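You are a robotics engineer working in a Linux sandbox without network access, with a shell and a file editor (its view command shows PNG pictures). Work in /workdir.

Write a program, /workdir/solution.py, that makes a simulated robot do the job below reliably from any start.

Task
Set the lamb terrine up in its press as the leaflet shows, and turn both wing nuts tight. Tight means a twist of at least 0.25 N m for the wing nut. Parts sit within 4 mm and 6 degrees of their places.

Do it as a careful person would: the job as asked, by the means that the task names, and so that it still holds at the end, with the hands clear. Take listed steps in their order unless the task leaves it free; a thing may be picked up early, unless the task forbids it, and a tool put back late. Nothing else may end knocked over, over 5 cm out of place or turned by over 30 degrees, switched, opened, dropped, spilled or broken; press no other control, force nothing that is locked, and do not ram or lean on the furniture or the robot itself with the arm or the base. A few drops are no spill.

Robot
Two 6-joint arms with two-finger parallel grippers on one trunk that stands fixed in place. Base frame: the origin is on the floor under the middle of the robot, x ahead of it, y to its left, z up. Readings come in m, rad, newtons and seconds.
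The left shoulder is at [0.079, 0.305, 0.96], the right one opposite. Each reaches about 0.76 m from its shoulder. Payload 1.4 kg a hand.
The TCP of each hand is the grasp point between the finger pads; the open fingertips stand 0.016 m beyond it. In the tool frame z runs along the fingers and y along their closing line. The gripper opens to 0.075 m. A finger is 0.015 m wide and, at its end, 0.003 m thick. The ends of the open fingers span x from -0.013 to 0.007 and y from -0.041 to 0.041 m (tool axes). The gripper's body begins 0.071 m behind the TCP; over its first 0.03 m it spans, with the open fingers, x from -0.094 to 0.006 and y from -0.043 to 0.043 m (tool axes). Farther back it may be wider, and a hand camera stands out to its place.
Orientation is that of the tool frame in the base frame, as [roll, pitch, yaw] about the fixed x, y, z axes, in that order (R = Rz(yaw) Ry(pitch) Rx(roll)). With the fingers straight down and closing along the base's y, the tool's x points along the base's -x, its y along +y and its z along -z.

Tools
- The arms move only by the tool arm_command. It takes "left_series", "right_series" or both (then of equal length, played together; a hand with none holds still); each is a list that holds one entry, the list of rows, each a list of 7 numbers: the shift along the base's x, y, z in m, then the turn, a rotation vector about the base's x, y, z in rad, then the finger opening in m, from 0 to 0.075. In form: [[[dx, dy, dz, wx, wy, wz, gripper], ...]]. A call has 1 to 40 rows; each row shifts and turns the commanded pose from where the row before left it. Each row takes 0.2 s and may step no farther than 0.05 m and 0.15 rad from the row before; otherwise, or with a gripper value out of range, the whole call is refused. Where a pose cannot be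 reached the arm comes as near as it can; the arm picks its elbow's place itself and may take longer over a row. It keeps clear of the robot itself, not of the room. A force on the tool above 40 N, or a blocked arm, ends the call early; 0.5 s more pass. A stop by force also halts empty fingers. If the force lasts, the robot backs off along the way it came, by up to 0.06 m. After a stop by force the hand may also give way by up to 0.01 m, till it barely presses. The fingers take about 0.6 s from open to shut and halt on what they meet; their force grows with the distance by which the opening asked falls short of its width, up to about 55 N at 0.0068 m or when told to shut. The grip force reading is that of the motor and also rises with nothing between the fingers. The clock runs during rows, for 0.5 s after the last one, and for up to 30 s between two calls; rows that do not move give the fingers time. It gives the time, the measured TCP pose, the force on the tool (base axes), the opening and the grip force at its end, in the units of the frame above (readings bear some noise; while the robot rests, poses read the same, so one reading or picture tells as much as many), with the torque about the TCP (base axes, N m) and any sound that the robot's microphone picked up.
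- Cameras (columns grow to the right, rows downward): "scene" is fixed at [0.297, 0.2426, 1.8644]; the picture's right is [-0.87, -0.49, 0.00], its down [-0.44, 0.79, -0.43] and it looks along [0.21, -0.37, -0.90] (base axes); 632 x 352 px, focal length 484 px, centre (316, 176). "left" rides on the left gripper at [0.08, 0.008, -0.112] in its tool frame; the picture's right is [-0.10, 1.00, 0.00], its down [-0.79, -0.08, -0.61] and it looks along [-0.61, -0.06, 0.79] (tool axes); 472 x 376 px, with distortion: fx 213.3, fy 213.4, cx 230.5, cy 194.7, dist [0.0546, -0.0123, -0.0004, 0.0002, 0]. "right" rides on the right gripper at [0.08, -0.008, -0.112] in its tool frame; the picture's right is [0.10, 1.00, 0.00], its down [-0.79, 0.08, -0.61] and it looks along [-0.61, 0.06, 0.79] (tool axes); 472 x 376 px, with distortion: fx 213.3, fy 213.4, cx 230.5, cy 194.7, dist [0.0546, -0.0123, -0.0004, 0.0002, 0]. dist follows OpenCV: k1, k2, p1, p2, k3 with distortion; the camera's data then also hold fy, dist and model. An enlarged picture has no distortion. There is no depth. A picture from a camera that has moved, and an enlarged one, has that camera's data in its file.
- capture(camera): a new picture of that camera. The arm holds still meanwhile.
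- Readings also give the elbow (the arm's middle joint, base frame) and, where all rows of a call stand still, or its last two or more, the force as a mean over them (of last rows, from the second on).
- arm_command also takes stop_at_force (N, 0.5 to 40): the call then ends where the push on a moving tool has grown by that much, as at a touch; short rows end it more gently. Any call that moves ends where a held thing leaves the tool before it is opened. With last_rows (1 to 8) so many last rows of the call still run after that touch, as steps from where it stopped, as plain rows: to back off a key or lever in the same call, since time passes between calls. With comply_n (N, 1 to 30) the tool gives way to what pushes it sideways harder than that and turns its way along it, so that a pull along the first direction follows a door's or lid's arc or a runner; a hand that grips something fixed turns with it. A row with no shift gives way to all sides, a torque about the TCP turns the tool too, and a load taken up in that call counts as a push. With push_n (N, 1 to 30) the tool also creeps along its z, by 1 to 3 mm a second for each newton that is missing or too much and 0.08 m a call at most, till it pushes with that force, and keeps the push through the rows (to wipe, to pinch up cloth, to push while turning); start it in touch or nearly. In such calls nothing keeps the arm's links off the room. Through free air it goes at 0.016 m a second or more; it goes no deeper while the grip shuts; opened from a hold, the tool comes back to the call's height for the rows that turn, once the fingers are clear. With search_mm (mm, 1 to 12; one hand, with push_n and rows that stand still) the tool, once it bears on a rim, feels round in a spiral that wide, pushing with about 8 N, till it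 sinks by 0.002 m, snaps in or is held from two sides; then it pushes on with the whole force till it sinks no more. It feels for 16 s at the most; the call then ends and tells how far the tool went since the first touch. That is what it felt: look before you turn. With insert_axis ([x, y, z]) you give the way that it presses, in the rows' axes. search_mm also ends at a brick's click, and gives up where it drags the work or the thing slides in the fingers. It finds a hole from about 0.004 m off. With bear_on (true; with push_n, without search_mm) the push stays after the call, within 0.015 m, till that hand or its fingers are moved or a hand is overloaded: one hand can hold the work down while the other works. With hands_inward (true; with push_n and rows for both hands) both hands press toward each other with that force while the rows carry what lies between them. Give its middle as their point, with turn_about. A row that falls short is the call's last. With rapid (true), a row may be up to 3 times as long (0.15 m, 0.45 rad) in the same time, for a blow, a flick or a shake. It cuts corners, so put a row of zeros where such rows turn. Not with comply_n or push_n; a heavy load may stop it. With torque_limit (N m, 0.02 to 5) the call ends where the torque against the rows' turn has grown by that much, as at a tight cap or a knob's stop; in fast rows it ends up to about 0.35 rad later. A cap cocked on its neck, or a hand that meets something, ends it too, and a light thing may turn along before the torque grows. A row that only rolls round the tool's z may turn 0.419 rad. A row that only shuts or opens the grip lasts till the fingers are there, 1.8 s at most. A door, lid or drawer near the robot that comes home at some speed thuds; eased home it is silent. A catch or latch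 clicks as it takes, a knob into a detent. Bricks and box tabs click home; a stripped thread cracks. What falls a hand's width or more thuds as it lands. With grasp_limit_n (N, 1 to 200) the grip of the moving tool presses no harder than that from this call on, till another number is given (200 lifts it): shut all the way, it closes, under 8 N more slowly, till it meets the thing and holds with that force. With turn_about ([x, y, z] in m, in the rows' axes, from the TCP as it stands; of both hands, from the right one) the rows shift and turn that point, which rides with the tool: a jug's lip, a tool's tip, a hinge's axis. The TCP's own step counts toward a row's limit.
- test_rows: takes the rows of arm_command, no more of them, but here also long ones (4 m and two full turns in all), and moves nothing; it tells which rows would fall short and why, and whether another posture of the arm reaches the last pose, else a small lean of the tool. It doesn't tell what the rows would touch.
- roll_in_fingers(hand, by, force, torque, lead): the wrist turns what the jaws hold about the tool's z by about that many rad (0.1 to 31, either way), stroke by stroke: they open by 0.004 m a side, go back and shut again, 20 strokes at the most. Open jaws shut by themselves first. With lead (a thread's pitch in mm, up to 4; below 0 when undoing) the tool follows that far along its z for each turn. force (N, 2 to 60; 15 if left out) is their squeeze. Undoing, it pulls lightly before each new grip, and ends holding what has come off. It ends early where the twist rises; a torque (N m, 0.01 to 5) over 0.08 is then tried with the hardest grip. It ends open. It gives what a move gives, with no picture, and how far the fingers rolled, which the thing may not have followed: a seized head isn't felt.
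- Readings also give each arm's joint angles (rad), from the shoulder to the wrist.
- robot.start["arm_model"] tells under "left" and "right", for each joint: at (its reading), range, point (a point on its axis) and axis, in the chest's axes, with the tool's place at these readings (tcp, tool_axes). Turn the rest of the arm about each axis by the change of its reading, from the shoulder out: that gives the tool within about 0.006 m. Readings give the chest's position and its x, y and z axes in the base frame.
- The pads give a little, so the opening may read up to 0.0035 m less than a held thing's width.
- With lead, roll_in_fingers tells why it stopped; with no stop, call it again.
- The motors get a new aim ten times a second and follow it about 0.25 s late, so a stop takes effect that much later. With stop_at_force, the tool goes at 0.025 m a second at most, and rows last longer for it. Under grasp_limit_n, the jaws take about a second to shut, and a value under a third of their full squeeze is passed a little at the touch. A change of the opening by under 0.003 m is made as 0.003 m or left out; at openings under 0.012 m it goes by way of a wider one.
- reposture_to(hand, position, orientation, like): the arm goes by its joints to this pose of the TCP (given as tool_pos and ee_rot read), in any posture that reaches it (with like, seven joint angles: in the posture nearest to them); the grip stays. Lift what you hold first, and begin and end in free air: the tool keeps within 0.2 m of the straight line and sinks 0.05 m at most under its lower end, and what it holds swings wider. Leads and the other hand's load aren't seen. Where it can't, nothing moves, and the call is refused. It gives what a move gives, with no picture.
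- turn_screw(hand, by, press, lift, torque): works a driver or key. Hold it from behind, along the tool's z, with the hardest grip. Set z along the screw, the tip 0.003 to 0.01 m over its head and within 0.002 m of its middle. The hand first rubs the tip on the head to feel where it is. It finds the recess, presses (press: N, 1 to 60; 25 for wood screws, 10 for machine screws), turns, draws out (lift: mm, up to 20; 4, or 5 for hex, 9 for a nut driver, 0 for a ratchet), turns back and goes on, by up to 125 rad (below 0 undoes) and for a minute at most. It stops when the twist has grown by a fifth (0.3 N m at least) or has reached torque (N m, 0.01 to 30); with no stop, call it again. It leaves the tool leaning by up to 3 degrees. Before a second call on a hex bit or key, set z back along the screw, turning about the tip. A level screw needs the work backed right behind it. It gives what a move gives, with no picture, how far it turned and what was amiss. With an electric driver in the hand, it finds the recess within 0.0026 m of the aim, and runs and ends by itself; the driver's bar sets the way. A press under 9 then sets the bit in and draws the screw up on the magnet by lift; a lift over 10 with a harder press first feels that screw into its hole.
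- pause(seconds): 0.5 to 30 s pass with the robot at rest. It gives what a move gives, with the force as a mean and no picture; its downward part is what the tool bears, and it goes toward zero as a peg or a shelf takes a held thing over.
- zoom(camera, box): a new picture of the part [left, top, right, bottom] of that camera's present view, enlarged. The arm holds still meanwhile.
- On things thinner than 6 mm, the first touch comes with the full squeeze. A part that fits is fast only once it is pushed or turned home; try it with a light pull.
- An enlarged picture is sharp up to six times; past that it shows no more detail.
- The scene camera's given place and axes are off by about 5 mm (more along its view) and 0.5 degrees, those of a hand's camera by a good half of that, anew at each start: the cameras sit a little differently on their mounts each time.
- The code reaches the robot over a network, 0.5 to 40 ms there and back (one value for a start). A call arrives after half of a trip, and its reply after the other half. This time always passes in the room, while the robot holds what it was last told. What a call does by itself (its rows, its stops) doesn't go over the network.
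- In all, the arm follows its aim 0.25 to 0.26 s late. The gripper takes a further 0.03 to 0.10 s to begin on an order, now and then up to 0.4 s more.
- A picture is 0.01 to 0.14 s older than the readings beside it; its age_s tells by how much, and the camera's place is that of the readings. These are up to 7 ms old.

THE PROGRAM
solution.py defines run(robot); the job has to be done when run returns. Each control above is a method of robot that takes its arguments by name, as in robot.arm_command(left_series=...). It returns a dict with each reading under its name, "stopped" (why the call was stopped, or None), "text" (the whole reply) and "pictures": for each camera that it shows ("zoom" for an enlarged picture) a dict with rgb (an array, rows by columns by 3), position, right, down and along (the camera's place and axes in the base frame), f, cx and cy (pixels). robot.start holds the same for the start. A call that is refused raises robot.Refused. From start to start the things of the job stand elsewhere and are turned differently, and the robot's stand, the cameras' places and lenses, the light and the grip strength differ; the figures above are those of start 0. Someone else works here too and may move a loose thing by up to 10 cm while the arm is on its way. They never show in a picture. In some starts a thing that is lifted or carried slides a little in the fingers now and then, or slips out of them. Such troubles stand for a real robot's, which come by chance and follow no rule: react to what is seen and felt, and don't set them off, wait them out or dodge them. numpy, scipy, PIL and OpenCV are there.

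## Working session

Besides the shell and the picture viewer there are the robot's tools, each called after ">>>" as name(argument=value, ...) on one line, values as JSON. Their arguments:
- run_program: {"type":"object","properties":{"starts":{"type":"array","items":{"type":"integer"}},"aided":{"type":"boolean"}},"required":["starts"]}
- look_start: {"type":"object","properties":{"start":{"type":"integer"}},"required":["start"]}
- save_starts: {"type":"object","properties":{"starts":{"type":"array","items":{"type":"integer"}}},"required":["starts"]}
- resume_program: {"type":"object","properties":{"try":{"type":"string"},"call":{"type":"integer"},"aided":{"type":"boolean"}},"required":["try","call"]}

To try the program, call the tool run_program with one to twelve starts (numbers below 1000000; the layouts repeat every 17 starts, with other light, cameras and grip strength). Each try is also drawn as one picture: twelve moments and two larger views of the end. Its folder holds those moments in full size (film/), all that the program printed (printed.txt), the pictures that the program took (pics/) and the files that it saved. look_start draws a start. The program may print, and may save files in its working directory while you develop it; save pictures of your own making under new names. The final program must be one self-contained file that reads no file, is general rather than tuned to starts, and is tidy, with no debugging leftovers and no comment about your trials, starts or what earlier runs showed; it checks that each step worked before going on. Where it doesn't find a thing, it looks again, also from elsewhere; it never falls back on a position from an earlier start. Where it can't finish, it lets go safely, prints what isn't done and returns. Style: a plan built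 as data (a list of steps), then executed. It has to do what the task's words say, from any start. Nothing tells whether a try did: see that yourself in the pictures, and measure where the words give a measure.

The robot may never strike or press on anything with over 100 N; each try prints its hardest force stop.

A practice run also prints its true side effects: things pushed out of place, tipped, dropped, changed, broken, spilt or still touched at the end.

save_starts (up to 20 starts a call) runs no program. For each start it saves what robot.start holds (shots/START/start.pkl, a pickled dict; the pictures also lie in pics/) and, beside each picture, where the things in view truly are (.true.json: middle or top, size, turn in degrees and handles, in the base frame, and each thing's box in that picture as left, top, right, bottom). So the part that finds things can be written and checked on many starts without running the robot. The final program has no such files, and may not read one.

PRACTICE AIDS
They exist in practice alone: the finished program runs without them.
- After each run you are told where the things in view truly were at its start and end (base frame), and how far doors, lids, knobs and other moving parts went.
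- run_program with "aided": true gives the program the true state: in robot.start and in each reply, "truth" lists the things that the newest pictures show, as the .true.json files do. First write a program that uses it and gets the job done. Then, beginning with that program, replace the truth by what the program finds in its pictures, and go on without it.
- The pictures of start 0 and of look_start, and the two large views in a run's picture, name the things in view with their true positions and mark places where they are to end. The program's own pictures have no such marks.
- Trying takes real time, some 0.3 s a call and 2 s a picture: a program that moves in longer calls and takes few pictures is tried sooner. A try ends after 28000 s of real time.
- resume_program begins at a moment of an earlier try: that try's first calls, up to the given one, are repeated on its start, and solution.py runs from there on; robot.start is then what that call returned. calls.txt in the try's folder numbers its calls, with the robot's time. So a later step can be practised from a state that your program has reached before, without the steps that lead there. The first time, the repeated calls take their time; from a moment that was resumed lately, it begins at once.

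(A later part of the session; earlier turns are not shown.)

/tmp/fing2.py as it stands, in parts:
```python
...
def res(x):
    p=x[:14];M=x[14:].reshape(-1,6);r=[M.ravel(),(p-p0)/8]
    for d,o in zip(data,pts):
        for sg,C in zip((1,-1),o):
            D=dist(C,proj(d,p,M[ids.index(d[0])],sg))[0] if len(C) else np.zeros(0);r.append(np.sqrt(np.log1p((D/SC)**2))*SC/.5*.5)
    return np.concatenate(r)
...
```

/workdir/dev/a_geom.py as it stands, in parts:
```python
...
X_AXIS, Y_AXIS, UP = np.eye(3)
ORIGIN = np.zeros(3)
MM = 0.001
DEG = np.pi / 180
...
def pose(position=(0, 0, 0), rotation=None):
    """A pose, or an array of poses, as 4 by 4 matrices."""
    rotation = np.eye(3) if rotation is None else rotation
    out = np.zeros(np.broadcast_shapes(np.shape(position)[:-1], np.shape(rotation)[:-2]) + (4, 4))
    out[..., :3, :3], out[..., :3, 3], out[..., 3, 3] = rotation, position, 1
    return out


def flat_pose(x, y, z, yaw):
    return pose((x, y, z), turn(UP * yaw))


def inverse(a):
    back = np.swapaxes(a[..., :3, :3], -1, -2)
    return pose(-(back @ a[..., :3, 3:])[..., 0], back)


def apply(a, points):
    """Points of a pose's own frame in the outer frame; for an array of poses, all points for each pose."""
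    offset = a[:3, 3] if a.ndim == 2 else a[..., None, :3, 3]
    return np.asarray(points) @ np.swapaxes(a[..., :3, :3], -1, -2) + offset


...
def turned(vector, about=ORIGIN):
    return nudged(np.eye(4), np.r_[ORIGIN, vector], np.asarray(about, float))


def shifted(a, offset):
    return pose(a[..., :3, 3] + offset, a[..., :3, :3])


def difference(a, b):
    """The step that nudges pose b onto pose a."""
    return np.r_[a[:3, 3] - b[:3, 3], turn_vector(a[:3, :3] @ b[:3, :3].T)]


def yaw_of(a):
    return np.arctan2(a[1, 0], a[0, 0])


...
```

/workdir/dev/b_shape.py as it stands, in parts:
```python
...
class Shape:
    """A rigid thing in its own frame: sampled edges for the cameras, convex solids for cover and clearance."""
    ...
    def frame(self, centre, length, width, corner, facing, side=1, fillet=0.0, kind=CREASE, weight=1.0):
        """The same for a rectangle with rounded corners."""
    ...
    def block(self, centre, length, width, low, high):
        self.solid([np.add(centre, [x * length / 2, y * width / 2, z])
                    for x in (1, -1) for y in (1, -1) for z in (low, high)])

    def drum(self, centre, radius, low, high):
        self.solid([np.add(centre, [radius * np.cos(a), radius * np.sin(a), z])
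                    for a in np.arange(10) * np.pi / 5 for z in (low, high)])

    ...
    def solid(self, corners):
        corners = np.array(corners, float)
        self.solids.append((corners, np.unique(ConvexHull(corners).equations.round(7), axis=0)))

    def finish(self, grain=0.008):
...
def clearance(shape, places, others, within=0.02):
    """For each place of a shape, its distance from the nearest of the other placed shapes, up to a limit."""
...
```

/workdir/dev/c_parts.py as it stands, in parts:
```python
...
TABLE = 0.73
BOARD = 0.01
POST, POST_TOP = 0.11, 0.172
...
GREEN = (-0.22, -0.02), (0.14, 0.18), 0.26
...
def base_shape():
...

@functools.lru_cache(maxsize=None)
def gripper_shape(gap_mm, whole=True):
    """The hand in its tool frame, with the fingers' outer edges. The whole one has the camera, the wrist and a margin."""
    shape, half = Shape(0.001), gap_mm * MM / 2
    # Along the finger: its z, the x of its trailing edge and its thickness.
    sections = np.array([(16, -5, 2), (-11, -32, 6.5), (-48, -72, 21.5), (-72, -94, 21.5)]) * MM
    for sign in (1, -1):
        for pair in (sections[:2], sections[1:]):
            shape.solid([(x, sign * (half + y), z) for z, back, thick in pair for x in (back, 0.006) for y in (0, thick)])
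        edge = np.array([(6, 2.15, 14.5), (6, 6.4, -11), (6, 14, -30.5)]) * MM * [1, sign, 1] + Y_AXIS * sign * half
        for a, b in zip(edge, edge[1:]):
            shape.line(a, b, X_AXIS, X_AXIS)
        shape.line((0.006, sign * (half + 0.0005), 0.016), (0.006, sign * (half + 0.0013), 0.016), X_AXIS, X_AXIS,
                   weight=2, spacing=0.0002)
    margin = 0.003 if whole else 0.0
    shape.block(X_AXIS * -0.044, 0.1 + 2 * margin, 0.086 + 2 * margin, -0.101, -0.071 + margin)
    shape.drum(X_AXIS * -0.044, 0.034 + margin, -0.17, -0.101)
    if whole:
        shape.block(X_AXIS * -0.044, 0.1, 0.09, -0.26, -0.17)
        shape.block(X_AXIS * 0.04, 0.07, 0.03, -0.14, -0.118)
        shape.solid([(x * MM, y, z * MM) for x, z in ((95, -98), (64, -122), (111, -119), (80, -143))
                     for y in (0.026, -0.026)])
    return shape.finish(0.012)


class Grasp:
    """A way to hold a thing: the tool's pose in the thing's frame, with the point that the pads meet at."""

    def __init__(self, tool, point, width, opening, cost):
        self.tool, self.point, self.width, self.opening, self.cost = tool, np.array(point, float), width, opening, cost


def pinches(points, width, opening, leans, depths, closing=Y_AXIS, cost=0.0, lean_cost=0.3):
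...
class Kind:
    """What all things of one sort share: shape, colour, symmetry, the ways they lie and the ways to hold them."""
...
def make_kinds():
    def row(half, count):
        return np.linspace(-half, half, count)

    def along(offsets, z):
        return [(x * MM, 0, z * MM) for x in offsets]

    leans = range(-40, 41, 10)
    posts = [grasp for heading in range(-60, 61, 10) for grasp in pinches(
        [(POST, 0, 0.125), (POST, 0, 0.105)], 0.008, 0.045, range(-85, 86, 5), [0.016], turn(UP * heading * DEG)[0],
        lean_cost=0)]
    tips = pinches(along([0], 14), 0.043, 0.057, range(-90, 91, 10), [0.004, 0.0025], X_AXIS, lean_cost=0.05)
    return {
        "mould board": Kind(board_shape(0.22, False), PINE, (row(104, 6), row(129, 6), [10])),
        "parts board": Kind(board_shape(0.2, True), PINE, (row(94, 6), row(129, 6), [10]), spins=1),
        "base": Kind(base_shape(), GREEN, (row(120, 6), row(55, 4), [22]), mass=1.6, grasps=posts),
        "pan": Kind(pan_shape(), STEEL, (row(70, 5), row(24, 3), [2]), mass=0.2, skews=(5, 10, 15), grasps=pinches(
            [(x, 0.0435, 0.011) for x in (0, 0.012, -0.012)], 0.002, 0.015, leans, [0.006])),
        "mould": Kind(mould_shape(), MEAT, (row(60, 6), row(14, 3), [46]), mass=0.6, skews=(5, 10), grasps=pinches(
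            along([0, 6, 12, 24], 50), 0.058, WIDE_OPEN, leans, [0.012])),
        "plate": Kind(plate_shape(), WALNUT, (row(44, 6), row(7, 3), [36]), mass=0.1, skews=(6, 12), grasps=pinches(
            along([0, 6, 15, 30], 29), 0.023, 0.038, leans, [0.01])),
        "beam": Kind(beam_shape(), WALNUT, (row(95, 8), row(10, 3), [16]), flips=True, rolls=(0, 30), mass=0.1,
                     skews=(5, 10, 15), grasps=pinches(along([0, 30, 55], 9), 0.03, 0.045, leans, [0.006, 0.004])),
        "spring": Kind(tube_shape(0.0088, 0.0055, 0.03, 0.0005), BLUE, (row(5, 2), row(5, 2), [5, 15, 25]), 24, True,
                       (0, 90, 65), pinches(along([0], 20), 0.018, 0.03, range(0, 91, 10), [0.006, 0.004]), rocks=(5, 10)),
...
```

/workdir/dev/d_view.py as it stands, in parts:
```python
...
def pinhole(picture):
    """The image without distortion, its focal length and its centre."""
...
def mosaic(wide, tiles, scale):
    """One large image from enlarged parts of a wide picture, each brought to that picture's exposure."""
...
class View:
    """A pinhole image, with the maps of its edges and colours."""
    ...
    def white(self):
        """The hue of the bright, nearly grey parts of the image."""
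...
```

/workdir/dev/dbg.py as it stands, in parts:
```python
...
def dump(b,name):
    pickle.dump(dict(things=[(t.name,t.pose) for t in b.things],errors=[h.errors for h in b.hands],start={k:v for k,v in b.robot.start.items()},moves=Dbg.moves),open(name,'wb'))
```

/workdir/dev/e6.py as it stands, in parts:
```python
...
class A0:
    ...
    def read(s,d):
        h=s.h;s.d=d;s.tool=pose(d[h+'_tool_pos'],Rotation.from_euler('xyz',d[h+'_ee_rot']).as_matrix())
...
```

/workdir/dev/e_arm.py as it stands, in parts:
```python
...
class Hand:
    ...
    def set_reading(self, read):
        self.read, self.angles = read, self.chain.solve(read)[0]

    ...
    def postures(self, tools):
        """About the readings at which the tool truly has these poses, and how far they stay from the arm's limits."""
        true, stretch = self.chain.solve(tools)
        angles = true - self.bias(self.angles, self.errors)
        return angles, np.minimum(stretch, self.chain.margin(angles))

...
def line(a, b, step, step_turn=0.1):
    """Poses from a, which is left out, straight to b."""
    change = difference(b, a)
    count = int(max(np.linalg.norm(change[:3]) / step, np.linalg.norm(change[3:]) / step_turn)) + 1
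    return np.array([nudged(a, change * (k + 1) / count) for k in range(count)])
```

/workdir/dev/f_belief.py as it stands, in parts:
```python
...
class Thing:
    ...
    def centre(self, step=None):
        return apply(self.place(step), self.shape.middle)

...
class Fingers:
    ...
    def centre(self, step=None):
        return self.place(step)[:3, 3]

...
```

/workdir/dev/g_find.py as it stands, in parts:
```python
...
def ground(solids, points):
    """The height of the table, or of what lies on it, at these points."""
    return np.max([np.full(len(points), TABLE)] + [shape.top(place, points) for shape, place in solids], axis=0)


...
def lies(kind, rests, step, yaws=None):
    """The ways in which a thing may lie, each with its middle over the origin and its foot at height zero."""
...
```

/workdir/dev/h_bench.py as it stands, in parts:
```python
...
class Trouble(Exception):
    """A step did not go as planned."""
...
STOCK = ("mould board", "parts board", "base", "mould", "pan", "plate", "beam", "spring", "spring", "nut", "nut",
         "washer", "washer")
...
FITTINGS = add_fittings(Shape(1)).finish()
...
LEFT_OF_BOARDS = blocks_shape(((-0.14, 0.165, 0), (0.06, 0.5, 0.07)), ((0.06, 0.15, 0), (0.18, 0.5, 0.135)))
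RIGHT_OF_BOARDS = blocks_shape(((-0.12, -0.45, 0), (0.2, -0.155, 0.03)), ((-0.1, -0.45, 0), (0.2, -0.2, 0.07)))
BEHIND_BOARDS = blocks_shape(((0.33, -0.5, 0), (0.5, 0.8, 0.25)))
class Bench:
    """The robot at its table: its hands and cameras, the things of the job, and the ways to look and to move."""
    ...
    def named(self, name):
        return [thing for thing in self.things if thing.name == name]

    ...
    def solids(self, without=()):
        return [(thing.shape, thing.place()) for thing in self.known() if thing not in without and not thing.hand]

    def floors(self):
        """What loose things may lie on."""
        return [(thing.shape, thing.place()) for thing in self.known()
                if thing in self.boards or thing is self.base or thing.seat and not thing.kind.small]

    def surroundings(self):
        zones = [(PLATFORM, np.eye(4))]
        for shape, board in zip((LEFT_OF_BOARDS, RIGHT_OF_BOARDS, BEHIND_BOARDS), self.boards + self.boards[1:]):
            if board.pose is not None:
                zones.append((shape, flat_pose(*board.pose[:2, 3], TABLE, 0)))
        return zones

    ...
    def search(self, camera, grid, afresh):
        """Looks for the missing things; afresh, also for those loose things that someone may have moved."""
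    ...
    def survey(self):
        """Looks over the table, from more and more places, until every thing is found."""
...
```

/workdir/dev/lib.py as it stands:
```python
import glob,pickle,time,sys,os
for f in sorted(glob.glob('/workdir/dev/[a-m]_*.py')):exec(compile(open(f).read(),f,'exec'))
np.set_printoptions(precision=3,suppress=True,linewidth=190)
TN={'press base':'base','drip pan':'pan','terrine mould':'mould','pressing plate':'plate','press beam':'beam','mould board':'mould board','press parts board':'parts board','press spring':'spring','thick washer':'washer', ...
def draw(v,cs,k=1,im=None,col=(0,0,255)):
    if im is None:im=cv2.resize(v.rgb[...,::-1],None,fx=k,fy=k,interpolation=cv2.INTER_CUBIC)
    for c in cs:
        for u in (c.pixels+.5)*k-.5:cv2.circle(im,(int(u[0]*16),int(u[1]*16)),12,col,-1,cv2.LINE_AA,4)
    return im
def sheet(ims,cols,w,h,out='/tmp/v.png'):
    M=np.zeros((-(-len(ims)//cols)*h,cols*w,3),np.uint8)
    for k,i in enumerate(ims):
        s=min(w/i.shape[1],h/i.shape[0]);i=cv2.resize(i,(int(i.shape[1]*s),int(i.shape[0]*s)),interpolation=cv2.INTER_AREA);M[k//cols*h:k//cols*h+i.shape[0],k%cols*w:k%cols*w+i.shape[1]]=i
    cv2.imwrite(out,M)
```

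View /tmp/v.png

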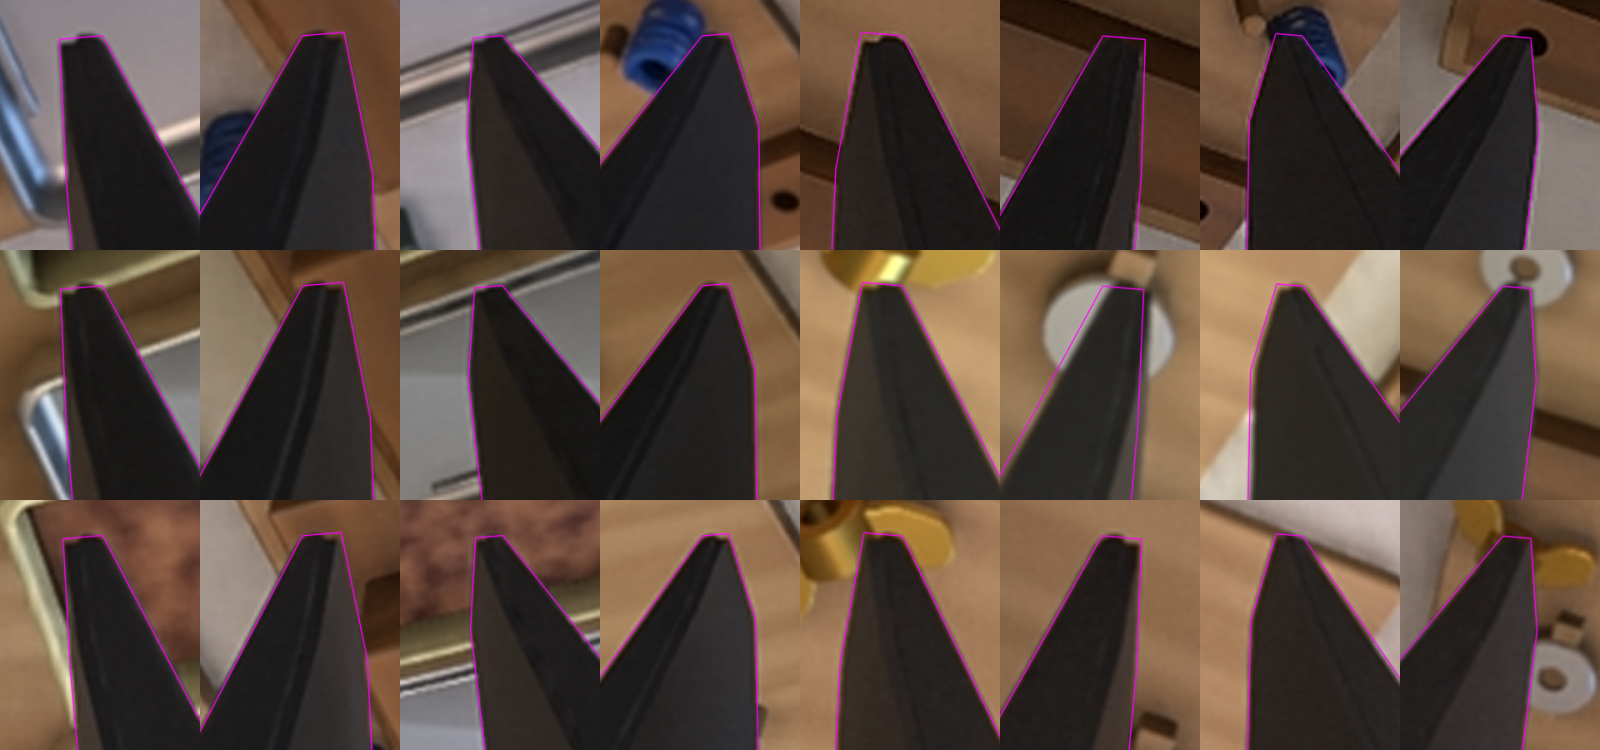

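```bash
cd /workdir; python - <<'E'
import pickle
data=pickle.load(open('/tmp/fing.pkl','rb'));out=[]
for i,s in enumerate(range(29,34)):
    mv=pickle.load(open(f'runs/009_start{s}/state.pkl','rb'))['moves'];g=[m['gap'] for m in mv if m['rows']==3];print(s,g)
    for k in range(4):d=list(data[4*i+k]);d[1]=g[k];out.append(tuple(d))
pickle.dump(out,open('/tmp/fing.pkl','wb'))
E
sed -i 's/r=\[M.ravel(),(p-p0)\/8\]/r=[M.ravel(),(p-p0)\/8,[(p[7]-16)*10]]/' /tmp/fing2.py; python /tmp/fing2.py
```

```text
29 [0.0302, 0.0747, 0.0308, 0.075]
30 [0.0303, 0.0751, 0.0296, 0.0751]
31 [0.0303, 0.0745, 0.0304, 0.075]
32 [0.0304, 0.075, 0.0296, 0.075]
33 [0.0295, 0.075, 0.0295, 0.075]
[[  5.283  15.431 -30.5  ]
 [  5.144   7.628 -11.417]
 [  4.946   2.862  15.993]
 [  4.946   0.102  15.993]
 [ -6.099   0.036  15.968]
 [-25.092   0.16   -5.   ]]
[[-6.523  2.892  4.635  0.14  -0.008 -0.089]
 [-1.394  0.672  5.268 -0.143 -0.202 -0.036]
 [-2.164  1.913  2.893  0.34  -0.111 -0.009]
 [ 0.723 -1.192 -0.83  -0.073  0.236 -0.345]
 [ 1.085  3.013 -0.278 -0.163 -0.089  0.13 ]
 [ 3.737  0.518 -4.179 -0.077  0.134 -0.199]
 [ 0.657  0.086 -1.163 -0.048 -0.181 -0.107]
 [ 0.961  0.408 -0.76  -0.001  0.01  -0.01 ]
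 [ 2.723 -2.254 -4.08  -0.039  0.047  0.025]
 [ 0.472 -2.027  2.597 -0.027  0.279  0.063]]
29left 0.0302 216 0.36 | 29left 0.0302 184 0.22 | 29left 0.0747 202 0.16 | 29left 0.0747 140 0.13 | 29right 0.0308 195 0.21 | 29right 0.0308 186 0.28 | 29right 0.075 157 0.29 | 29right 0.075 138 0.22 | 30left 0.0303 198 0.23 | 30left 0.0303 233 0.13 | 30left 0.0751 224 0.41 | 30left 0.0751 136 0.08 | 30right 0.0296 186 0.08 | 30right 0.0296 149 0.15 | 30right 0.0751 128 0.11 | 30right 0.0751 134 0.09 | 31left 0.0303 183 0.27 | 31left 0.0303 187 0.17 | 31left 0.0745 135 0.08 | 31left 0.0745 143 0.12 | 31right 0.0304 190 0.10 | 31right 0.0304 192 0.11 | 31right 0.075 141 0.14 | 31right 0.075 139 0.12 | 32left 0.0304 198 0.39 | 32left 0.0304 221 0.13 | 32left 0.075 121 0.13 | 32left 0.075 137 0.16 | 32right 0.0296 208 0.09 | 32right 0.0296 233 0.33 | 32right 0.075 147 0.14 | 32right 0.075 141 0.12 | 33left 0.0295 325 1.38 | 33left 0.0295 237 0.09 | 33left 0.075 144 0.10 | 33left 0.075 144 0.10 | 33right 0.0295 209 0.12 | 33right 0.0295 225 0.16 | 33right 0.075 142 0.16 | 33right 0.075 151 0.17 | 
```

```bash
cd /workdir/dev; python - <<'E'
p='c_parts.py';s=open(p).read()
a=s.index("    # Along the finger: its z");b=s.index("    margin = 0.003 if whole")
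s=s[:a]+'''    # Along the finger: its z, the x of its trailing edge and its thickness.
    sections = np.array([(16, -6.1, 2.9), (-11.4, -30.9, 7.6), (-48, -69, 22.5), (-72, -94, 22.5)]) * MM
    outline = np.array([(5.3, 15.4, -30.5), (5.15, 7.63, -11.4), (4.95, 2.86, 16), (4.95, 0.1, 16), (-6.1, 0.05, 16),
                        (-25.1, 0.15, -5)]) * MM + Y_AXIS * half
    for sign in (1, -1):
        for pair in (sections[:2], sections[1:]):
            shape.solid([(x, sign * (half + y), z) for z, back, thick in pair for x in (back, 0.0051) for y in (0, thick)])
        for a, b, spacing in zip(outline, outline[1:], (1.5, 1, 0.25, 1, 1.5)):
            shape.line(a * [1, sign, 1], b * [1, sign, 1], X_AXIS, X_AXIS, spacing=spacing * MM)
'''+s[b:]
s=s.replace("with the fingers' outer edges","with the fingers' outlines")
s=s.replace("0.002, 0.015, leans, [0.006])","0.002, 0.013, leans, [0.005])")
open(p,'w').write(s)
p='h_bench.py';s=open(p).read()
s=s.replace("(0.2, -0.155, 0.03))","(0.2, -0.157, 0.036))")
open(p,'w').write(s)
E
cat > i_plan.py <<'E'
# ---------------------------------------------------------------- planning

# For each part: how high it sits above the foot of the base, and how far above that it meets its guides.
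SEATS = {"pan": (0.022, 0.006), "mould": (0.024, 0.003), "plate": (0.07, 0.014), "beam": (0.106, 0.066),
         "spring": (0.122, 0.05), "washer": (0.152, 0.02), "nut": (0.155, 0.017)}
HOVER = 0.04
STILL = np.eye(4)
# A move is a pair of poses: the tool is moved by the first in the base frame and by the second in its own.
TAKING = [(STILL, STILL), (STILL, pose(-UP * HOVER)), (pose(UP * HOVER), STILL), (STILL, pose(-UP * HOVER / 2))]


class Station:
    """A place at which a thing is taken or put, with the price of doing so by each hand, variant and grasp."""

    def __init__(self, hands, kind, grasps, place, moves, obstacles, skews=(), rocks=(), symmetries=None):
        self.hands, self.grasps, self.place, self.moves, self.obstacles = hands, grasps, place, moves, obstacles
        self.symmetries = kind.symmetries if symmetries is None else symmetries
        slacks = np.array([ORIGIN] + [axis * sign * angle * DEG for axis, angles in ((X_AXIS, skews), (Y_AXIS, rocks))
                                      for angle in angles for sign in (1, -1)])
        holds = np.array([grasp.tool for grasp in grasps])
        pivots = pose(np.array([grasp.pinch for grasp in grasps]))
        holds = holds @ pivots @ pose(ORIGIN, Rotation.from_rotvec(slacks).as_matrix())[:, None] @ inverse(pivots)
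        self.tools = (place @ self.symmetries[:, None, None] @ holds).reshape(-1, len(grasps), 4, 4)
        hull = gripper_shape(round(grasps[0].opening / MM)).hull
        above = (self.tools[..., 2, :3] @ hull.T).min(-1) + self.tools[..., 2, 3] > TABLE + MM
        slack_prices = np.tile(np.linalg.norm(slacks * [4, 2.5, 0], axis=1), len(self.symmetries))[:, None]
        self.prices = np.array([slack_prices + self.reach_prices(hand, above) for hand in hands])
        self.checked = np.zeros(len(grasps), bool)

    def reach_prices(self, hand, usable):
        distances = np.linalg.norm((self.tools[..., :3, 3] - hand.chain.foot)[..., :2], axis=-1)
        margins = np.where(usable & (distances < 0.8), np.inf, 0)
        for outer, inner in self.moves:
            open_ = margins > 0.04
            margins[open_] = np.minimum(margins[open_], hand.postures(outer @ self.tools[open_] @ inner)[1])
        return np.where(margins > 0.04, 0.7 * np.exp(-(np.maximum(margins, 0) - 0.04) / 0.06) + distances, np.inf)

    def check(self, grasp):
        """Adds the price of coming near to other things with this grasp."""
        variants = np.flatnonzero(np.isfinite(self.prices[:, :, grasp]).any(0))
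        tools = np.concatenate([outer @ self.tools[variants, grasp] @ inner for outer, inner in self.moves])
        gripper = round(self.grasps[grasp].opening / MM)
        tips, body = (clearance(shape, tools, self.obstacles, 0.015).reshape(len(self.moves), -1).min(0)
                      for shape in (gripper_shape(gripper, False), gripper_shape(gripper, True, False)))
        price = 0.6 * np.maximum(0, 1 - tips / 0.006) ** 2 + (1 - body / 0.015) ** 2
        self.prices[:, variants, grasp] += np.where((tips > MM) & (body > 2 * MM), price, np.inf)
        self.checked[grasp] = True

    def table(self):
        """The price for each hand and grasp."""
        return self.prices.min(1)

    def best(self):
        """The cheapest hand and grasp, by their numbers, or None."""
        while True:
            table = self.table() + [grasp.cost for grasp in self.grasps]
            hand, grasp = np.unravel_index(table.argmin(), table.shape)
            if not np.isfinite(table[hand, grasp]):
                return None
            if self.checked[grasp]:
                return hand, grasp
            self.check(grasp)

    def choice(self, hand, grasp):
        """The best tool pose for this hand and grasp, and the symmetry of the thing that goes with it."""
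        variant = self.prices[hand, :, grasp].argmin()
        return self.tools[variant, grasp], self.symmetries[variant * len(self.symmetries) // len(self.tools)]


def seat_place(base, name, side=0):
    return base @ pose((side * POST, 0, SEATS[name][0]))


def seat_station(hands, thing, grasps, place, obstacles):
    """Where a part goes down into its seat; a nut also has to be turned by half a turn at a time."""
    moves = [(pose(UP * rise), STILL) for rise in np.linspace(SEATS[thing.name][1] + 0.015, 0, 4)]
    symmetries = thing.kind.symmetries
    if thing.name == "nut":
        symmetries = np.array([turned(UP * yaw) for yaw in np.arange(0, 360, 10) * DEG])
        moves += [(pose(UP * rise) @ turned(-UP * angle * DEG, place[:3, 3]), STILL)
                  for angle in (185, 90, 45, 135) for rise in (0.02, 0)]
    return Station(hands, thing.kind, grasps, place, moves, obstacles, symmetries=symmetries)


def press_before(bench, site, name):
    """The base at a site, with the parts that come before the named one."""
    earlier = list(SEATS)[:list(SEATS).index(name)]
    return [(bench.base.shape, site)] + [(bench.named(part)[0].shape, seat_place(site, part, side)) for part in earlier
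                                         for side in ((1, -1) if len(bench.named(part)) > 1 else (0,))]


def spots(bench, thing, reserved):
    """Free places at which the thing may be set down."""
    kind, tops = thing.kind, []
    for board in bench.boards:
        half = board.shape.high[:2] - 0.015
        grid = np.meshgrid(np.linspace(-half[0], half[0], 13), np.linspace(-half[1], half[1], 17), BOARD)
        tops.append(apply(board.place(), np.stack(grid, -1).reshape(-1, 3)))
    tops = np.vstack(tops)
    boards = bench.floors()[:2]
    others = bench.solids([thing, *bench.boards]) + reserved + [(FITTINGS, boards[1][1])] + bench.surroundings()
    rests = kind.rests if thing.name == "nut" else kind.rests[:1]
    found = []
    for lie in lies(kind, rests, (30 if kind.small else 22.5) * DEG):
        places = shifted(lie, tops)
        feet = apply(places, kind.shape.middle + (kind.shape.hull - kind.shape.middle) * (1.3 if kind.small else 0.8))
        places = places[(ground(boards, feet.reshape(-1, 3)).reshape(len(places), -1) > TABLE + BOARD / 2).all(1)]
        free = clearance(kind.shape, places, others, 0.04)
        for _ in range(10 if len(rests) > 1 else 14):
            if len(free) and free.max() > 0.012:
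                found.append((places[free.argmax()], 0.5 * (1 - free.max() / 0.04)))
                free[np.linalg.norm(places[:, :2, 3] - found[-1][0][:2, 3], axis=1) < 0.055] = 0
    beam = bench.named("beam")[0]
    if kind.small and beam.seat:
        top = flat_pose(*beam.centre() + UP * 0.008, yaw_of(beam.place()))
        found += [(top @ pose(X_AXIS * x) @ lie, 0.2) for x in (-0.05, 0, 0.05) for lie in lies(kind, rests[:1], 30 * DEG)]
    return found


def route(bench, thing, goal, reserved=(), direct=True):
    """The first leg of the cheapest way to bring a thing to a station, with up to two set-downs on the way.

    Returns the hand, the grasp, its tool pose and symmetry, and the place to go to (None for the goal itself)."""
    kind, obstacles = thing.kind, bench.obstacles([thing])
    start = Station(bench.hands, kind, kind.grasps, thing.place(), TAKING, obstacles, kind.skews)
    costs = np.array([grasp.cost for grasp in kind.grasps])
    stops = []

    def cheapest():
        while True:
            tables = [goal.table() + costs]
            if stops:
                puts, takes = (np.array([stop[k].table() for stop in stops]) for k in (0, 1))
                puts += np.array([stop[2] for stop in stops])[:, None, None] + 1.0 + costs
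                onward = []
                for _ in range(2):
                    onward.append((takes + tables[-1]).reshape(len(stops), -1))
                    tables.append((puts + onward[-1].min(1)[:, None, None]).min(0))
            totals = (start.table() + np.array(tables)).reshape(len(tables), -1)
            totals[0] += 0 if direct else np.inf
            count, hold = np.unravel_index(totals.argmin(), totals.shape)
            if not np.isfinite(totals[count, hold]):
                return np.inf, None
            visits = [(start, divmod(hold, len(costs)))]
            for level in range(count - 1, -1, -1):
                stop = (puts[(slice(None), *visits[-1][1])] + onward[level].min(1)).argmin()
                visits += [(stops[stop][0], visits[-1][1]), (stops[stop][1], divmod(onward[level][stop].argmin(), len(costs)))]
            visits.append((goal, visits[-1][1]))
            unchecked = [(station, grasp) for station, (_, grasp) in visits if not station.checked[grasp]]
            if not unchecked:
                return totals[count, hold], visits
            for station, grasp in unchecked:
                station.check(grasp)

    price, visits = cheapest()
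    if price > 3.5 and start.best():
        for place, crowding in spots(bench, thing, list(reserved)):
            upright = place[2, 2] > 0.9
            stops.append([Station(bench.hands, kind, kind.grasps, place, TAKING, obstacles + list(reserved), kind.skews, rocks)
                          for rocks in (kind.rocks if upright else (), ())] + [crowding])
        price, visits = cheapest()
    if visits is None:
        raise Trouble(f"there is no way to bring the {thing.name} to its place")
    hand, grasp = visits[0][1]
    return bench.hands[hand], kind.grasps[grasp], *start.choice(hand, grasp), None if len(visits) == 2 else visits[1][0].place


def plan_carry(bench, site, without=()):
    """The poses through which both hands carry the base to a site, and each hand's tool pose in the base's frame."""
    base, start = bench.base, bench.base.place()
    obstacles = bench.obstacles([base, *without])
    site = min(site @ base.kind.symmetries, key=lambda place: np.linalg.norm(difference(place, start)))
    for lift in np.arange(0.04, 0.11, 0.005):
        top_a, top_b = (flat_pose(*place[:2, 3], TABLE + lift, yaw_of(place)) for place in (start, site))
        across = line(top_a, top_b, 0.03)
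        if clearance(base.shape, across, obstacles, 0.03).min() > 0.022:
            break
    path = np.array([start, top_a, *across, site])
    moves = [(place @ inverse(start), inner) for place in (start, site) for inner in (STILL, pose(-UP * HOVER))]
    moves += [(place @ inverse(start), STILL) for place in path[1:-1]]
    holds = {}
    for hand in bench.hands:
        symmetry = base.kind.symmetries[[int(hand.side * start[1, 0] < 0)]]
        station = Station([hand], base.kind, base.kind.grasps, start, moves, obstacles, symmetries=symmetry)
        best = station.best()
        if best is None:
            return None
        holds[hand] = inverse(start) @ station.choice(*best)[0]
    return path, holds


def choose_site(bench):
    """A place on the boards at which the press can be built, the things that have to leave first, and the room to keep."""
    base, boards = bench.base, bench.floors()[:2]
    middle = (bench.boards[0].centre() + bench.boards[1].centre()) / 2
    places = np.array([flat_pose(middle[0] + x, middle[1] + y, TABLE + BOARD, (90 + yaw) * DEG) for x, y, yaw in
                       itertools.product(np.arange(-0.085, 0.08, 0.01), np.arange(-0.18, 0.2, 0.015), range(-24, 25, 8))])

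    def borne(x, y):
        feet = apply(places, [(sx * x, sy * y, 0) for sx in (1, -1) for sy in (1, -1)])
        return (ground(boards, feet.reshape(-1, 3)).reshape(-1, 4) > TABLE + BOARD / 2).mean(1)

    def reach(x):
        points = apply(places, [(x, 0, 0)])[:, 0]
        return np.min([np.linalg.norm((points - hand.chain.foot)[:, :2], axis=1) for hand in bench.hands], axis=0)

    places = places[(borne(0.1, 0.03) == 1) & (np.maximum(reach(POST), reach(-POST)) < 0.46)]
    places = places[clearance(base.shape, places, [(FITTINGS, boards[1][1])] + bench.surroundings()) > 0.01]
    loose = [thing for thing in bench.things[3:] if not thing.seat]
    gaps = np.array([clearance(base.shape, places, [(thing.shape, thing.place())], 0.03) for thing in loose])
    prices = np.array([0.7 if thing.kind.small else 1.0 for thing in loose]) @ np.where(gaps < 0.014, 1, 0.5 - gaps / 0.06)
    prices += sum(15 * np.maximum(0, reach(x) - 0.42) for x in (POST, -POST, 0)) + 0.4 * (1 - borne(0.115, 0.05))
    prices += 2 * np.abs(places[:, 0, 0] - base.place()[0, 0] * np.sign(base.place()[1, 0]))
    for _ in range(25):
        if not np.isfinite(prices).any():
            break
        site, blocking = places[prices.argmin()], gaps[:, prices.argmin()] < 0.014
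        prices[np.linalg.norm(apply(places, base.shape.hull) - apply(site, base.shape.hull), axis=2).max(1) < 0.025] = np.inf
        movers = [thing for thing, blocks in zip(loose, blocking) if blocks]
        carry = plan_carry(bench, site, movers)
        if carry and all(seat_station(bench.hands, thing, thing.kind.grasps, seat_place(site, thing.name, side),
                                      press_before(bench, site, thing.name)).best() for thing, side in turns(bench)):
            for thing in loose:
                obstacles = bench.obstacles([thing, base, *movers]) + press_before(bench, site, thing.name)
                if thing not in movers and not Station(bench.hands, thing.kind, thing.kind.grasps, thing.place(), TAKING,
                                                       obstacles, thing.kind.skews).best():
                    movers.append(thing)
            path, holds = carry
            room = [(base.shape, place) for place in path[1:]]
            room += [(gripper_shape(45), place @ hold) for place in path[-2:] for hold in holds.values()]
            return site, movers, room
    raise Trouble("there is no site for the base within reach")


def turns(bench):
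    """Each part with the side of the base that it goes to."""
    return [(thing, side) for name in SEATS for thing, side in zip(bench.named(name), (1, -1) if name in STOCK[7:] else (0,))]


E
python - <<'E'
p='/workdir/dev/c_parts.py';s=open(p).read()
a=s.index("@functools.lru_cache");b=s.index("class Grasp")
s=s[:a]+'''def add_fingers(shape, half):
    # Along the finger: its z, the x of its trailing edge and its thickness.
    sections = np.array([(16, -6.1, 2.9), (-11.4, -30.9, 7.6), (-48, -69, 22.5), (-72, -94, 22.5)]) * MM
    outline = np.array([(5.3, 15.4, -30.5), (5.15, 7.63, -11.4), (4.95, 2.86, 16), (4.95, 0.1, 16), (-6.1, 0.05, 16),
                        (-25.1, 0.15, -5)]) * MM + Y_AXIS * half
    for sign in (1, -1):
        for pair in (sections[:2], sections[1:]):
            shape.solid([(x, sign * (half + y), z) for z, back, thick in pair for x in (back, 0.0051) for y in (0, thick)])
        for a, b, spacing in zip(outline, outline[1:], (1.5, 1, 0.25, 1, 1.5)):
            shape.line(a * [1, sign, 1], b * [1, sign, 1], X_AXIS, X_AXIS, spacing=spacing * MM)


@functools.lru_cache(maxsize=None)
def gripper_shape(gap_mm=None, outer=True):
    """The hand in its tool frame: with fingers if a gap is given, and if outer with its camera, wrist and a margin."""
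    shape, margin = Shape(0.001), 0.003 * outer
    if gap_mm is not None:
        add_fingers(shape, gap_mm * MM / 2)
    shape.block(X_AXIS * -0.044, 0.1 + 2 * margin, 0.086 + 2 * margin, -0.101, -0.071 + margin)
    shape.drum(X_AXIS * -0.044, 0.034 + margin, -0.17, -0.101)
    if outer:
        shape.block(X_AXIS * -0.044, 0.1, 0.09, -0.26, -0.17)
        shape.block(X_AXIS * 0.04, 0.07, 0.03, -0.14, -0.118)
        shape.solid([(x * MM, y, z * MM) for x, z in ((95, -98), (64, -122), (111, -119), (80, -143))
                     for y in (0.026, -0.026)])
    return shape.finish(0.012)


'''+s[b:]
s=s.replace('''        self.tool, self.point, self.width, self.opening, self.cost = tool, np.array(point, float), width, opening, cost
''','''        self.tool, self.point, self.width, self.opening, self.cost = tool, np.array(point, float), width, opening, cost
        self.pinch = apply(inverse(tool), self.point)
''')
s=s.replace('''    posts = [grasp for''','''    base = base_shape()
    posts = [grasp for''').replace('''        lean_cost=0)]
''','''        lean_cost=0)]
    room = clearance(gripper_shape(45), np.array([grasp.tool for grasp in posts]), [(base, np.eye(4))])
    posts = list(itertools.compress(posts, room > 0.012))
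''').replace("Kind(base_shape(), GREEN","Kind(base, GREEN")
open(p,'w').write(s)
p='/workdir/dev/i_plan.py';s=open(p).read()
s=s.replace("gripper_shape(gripper, True, False)","gripper_shape()");open(p,'w').write(s)
E
cat > t3.py <<'E'
# offline: make state.pkl for the survey runs (layouts 0-11)
exec(open('/workdir/dev/lib.py').read())
class R:pass
for f in sorted(glob.glob('/workdir/runs/008*/survey.pkl'))[int(sys.argv[1])::2]:
    D=pickle.load(open(f,'rb'));r=R();r.start=D['start'];b=Bench(r);t0=time.time()
    for h in b.hands:h.set_reading(h.rest)
    cast=b.scene.cast=View(*pinhole(D['wide'])).white();v=View(*mosaic(D['wide'],[p for _,p in D['tiles']],4),cast)
    b.panorama=lambda c,g:v;b.search(b.scene,4,True)
    off=np.median([t.centre()-x['centre'] for t in b.things[2:7] for x in D['start']['truth']+D['truth'] if TN.get(x['name'])==t.name],0)*[1,1,0]
    print(f,time.time()-t0,[t.name for t in b.things if t.pose is None],off*1e3)
    pickle.dump(dict(things=[(t.name,shifted(t.pose,-off)) for t in b.things],start=D['start']),open('/workdir/lay/%d.pkl'%(int(f[-13:-11])%17),'wb'))
E
mkdir -p ../lay; for s in 29 30 31 32 33; do cp ../runs/009_start$s/state.pkl ../lay/$((s%17)).pkl; done
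export OMP_NUM_THREADS=1 OPENBLAS_NUM_THREADS=1; python t3.py 0 & python t3.py 1; wait
```

```text
/workdir/runs/008_start17/survey.pkl 30.92165970802307 [] [-0.06   2.626 -0.   ]
/workdir/runs/008_start19/survey.pkl 30.078444957733154 [] [ 0.104 -4.111  0.   ]
/workdir/runs/008_start21/survey.pkl 27.40251660346985 [] [-0.456 -0.284 -0.   ]
/workdir/runs/008_start23/survey.pkl 32.30167484283447 [] [8.571 3.362 0.   ]
/workdir/runs/008_start25/survey.pkl 32.7020742893219 [] [2.125 4.359 0.   ]
/workdir/runs/008_start27/survey.pkl 31.901399850845337 [] [ 7.773 -1.7   -0.   ]
/workdir/runs/008_start18/survey.pkl 30.2952778339386 [] [ 3.58   2.217 -0.   ]
/workdir/runs/008_start20/survey.pkl 28.994179725646973 [] [ 2.701  6.891 -0.   ]
/workdir/runs/008_start22/survey.pkl 29.619237422943115 [] [-8.978  7.365  0.   ]
/workdir/runs/008_start24/survey.pkl 31.79623246192932 [] [ 7.655  5.545 -0.   ]
/workdir/runs/008_start26/survey.pkl 31.243066787719727 [] [ 3.356 -1.587 -0.   ]
/workdir/runs/008_start28/survey.pkl 34.37273597717285 [] [-8.895 18.105 -0.   ]
```

```bash
cd /workdir/dev; cat > t4.py <<'E'
# offline planner test: things are teleported
exec(open('/workdir/dev/lib.py').read())
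class R:pass
def lean(T):return np.degrees(np.arccos(-T[2,2]))
def draw_top(b,extra=()):
    im=np.full((420,400,3),255,np.uint8)
    for sh,p in b.surroundings()+b.solids()+list(extra):
        for c,_ in sh.solids:
            q=apply(p,c);uv=np.c_[200-q[:,1]*450,400-(q[:,0]-.1)*550];cv2.polylines(im,[cv2.convexHull(uv.astype(np.int32))],True,(0,0,255) if any(p is e[1] for e in extra) else (90,90,90),1)
    return im
ims=[]
for n in map(int,sys.argv[1].split(',')):
    D=pickle.load(open(f'/workdir/lay/{n}.pkl','rb'));r=R();r.start=D['start'];b=Bench(r);t0=time.time()
    for t,(nm,p) in zip(b.things,D['things']):t.pose=p
    for h in b.hands:h.set_reading(h.rest)
    out=f'{n}:'
    def leg(t,side,site,room,direct):
        global out
        goal=seat_station(b.hands,t,t.kind.grasps,seat_place(site,t.name,side),press_before(b,site,t.name)+b.surroundings() if not direct else b.obstacles([t]))
        h,g,T,sym,spot=route(b,t,goal,room,direct);out+=' %s%.0f'%(h.name[0].upper(),lean(T))
        if spot is None:
            gi=t.kind.grasps.index(g);out+='>%.0f'%lean(goal.choice(b.hands.index(h),gi)[0]);t.pose=goal.place;t.seat=True
        else:t.pose=spot;out+='>'+('lie' if spot[2,2]<.5 else 'beam' if spot[2,3]>.8 else 'up')
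    try:
        site,movers,room=choose_site(b);out+=' site %.3f %.3f %.0f (%.0fs)'%(*site[:2,3],yaw_of(site)/DEG-90,time.time()-t0);ims.append(draw_top(b,[(b.base.shape,site)]))
        for t,side in turns(b):
            if t in movers:out+=' | park '+t.name;leg(t,side,site,room+press_before(b,site,t.name),False)
        c=plan_carry(b,site);out+=' | carry %.0f '%((c[0][1][2,3]-TABLE)*1e3)+str([round(lean(c[0][0]@h)) for h in c[1].values()]);b.base.pose=c[0][-1];ims.append(draw_top(b))
        for t,side in turns(b):
            out+=' | '+t.name
            for _ in range(4):
                if not t.seat:leg(t,side,b.base.pose,[],True)
    except (Trouble,TypeError) as e:out+=' !!!! '+str(e)
    print(out,'%.0fs'%(time.time()-t0),flush=True)
pickle.dump(ims,open('/tmp/top%s.pkl'%sys.argv[1].split(',')[0],'wb'))
E
export OMP_NUM_THREADS=1 OPENBLAS_NUM_THREADS=1; timeout 550 python t4.py 0,2,4 & timeout 550 python t4.py 1,3,5; wait
```

```text
1: site 0.335 0.065 0 (2s) | park mould !!!! there is no way to bring the mould to its place 4s
0: site 0.440 0.010 0 (1s) | park mould R30>up | park plate !!!! there is no way to bring the plate to its place 7s
3: site 0.286 0.191 0 (1s) | park mould !!!! there is no way to bring the mould to its place 5s
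5: !!!! there is no site for the base within reach 0s
2: site 0.339 0.110 0 (1s) | park mould !!!! there is no way to bring the mould to its place 4s
4: site 0.339 0.040 0 (1s) | park mould !!!! there is no way to bring the mould to its place 4s
```

```bash
cd /workdir/dev; cat > /tmp/q.py <<'E'
src=open('/workdir/dev/t4.py').read();exec(src[:src.index('ims=[]')]);ims=[]
for n in range(17):
    D=pickle.load(open(f'/workdir/lay/{n}.pkl','rb'));r=R();r.start=D['start'];b=Bench(r)
    for t,(nm,p) in zip(b.things,D['things']):t.pose=p
    for h in b.hands:h.set_reading(h.rest)
    try:
        site,movers,room=choose_site(b);t=b.named('mould')[0];sp=spots(b,t,room+press_before(b,site,'mould'));print(n,[m.name for m in movers],len(sp))
        im=draw_top(b,[(b.base.shape,site)]+[(t.shape,p) for p,_ in sp[:2]])
    except Trouble:im=draw_top(b)
    cv2.putText(im,str(n),(5,25),0,.9,(0,0,0),2);ims.append(im[40:370])
sheet(ims,5,400,330)
E
python /tmp/q.py
```

```text
0 ['mould', 'plate', 'nut'] 1
1 ['mould', 'plate'] 0
2 ['mould', 'plate', 'spring', 'nut'] 0
3 ['mould', 'plate'] 1
4 ['mould', 'plate', 'nut'] 0
7 ['mould', 'plate', 'nut'] 1
8 ['pan', 'plate', 'nut'] 1
9 ['mould', 'plate'] 0
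10 ['mould', 'plate', 'nut'] 0
11 ['mould', 'plate', 'spring'] 1
12 ['mould', 'plate'] 0
13 ['mould', 'plate', 'nut'] 1
14 ['mould', 'plate', 'spring'] 0
15 ['mould', 'plate'] 0
16 ['mould', 'pan', 'plate', 'spring', 'nut'] 1
```

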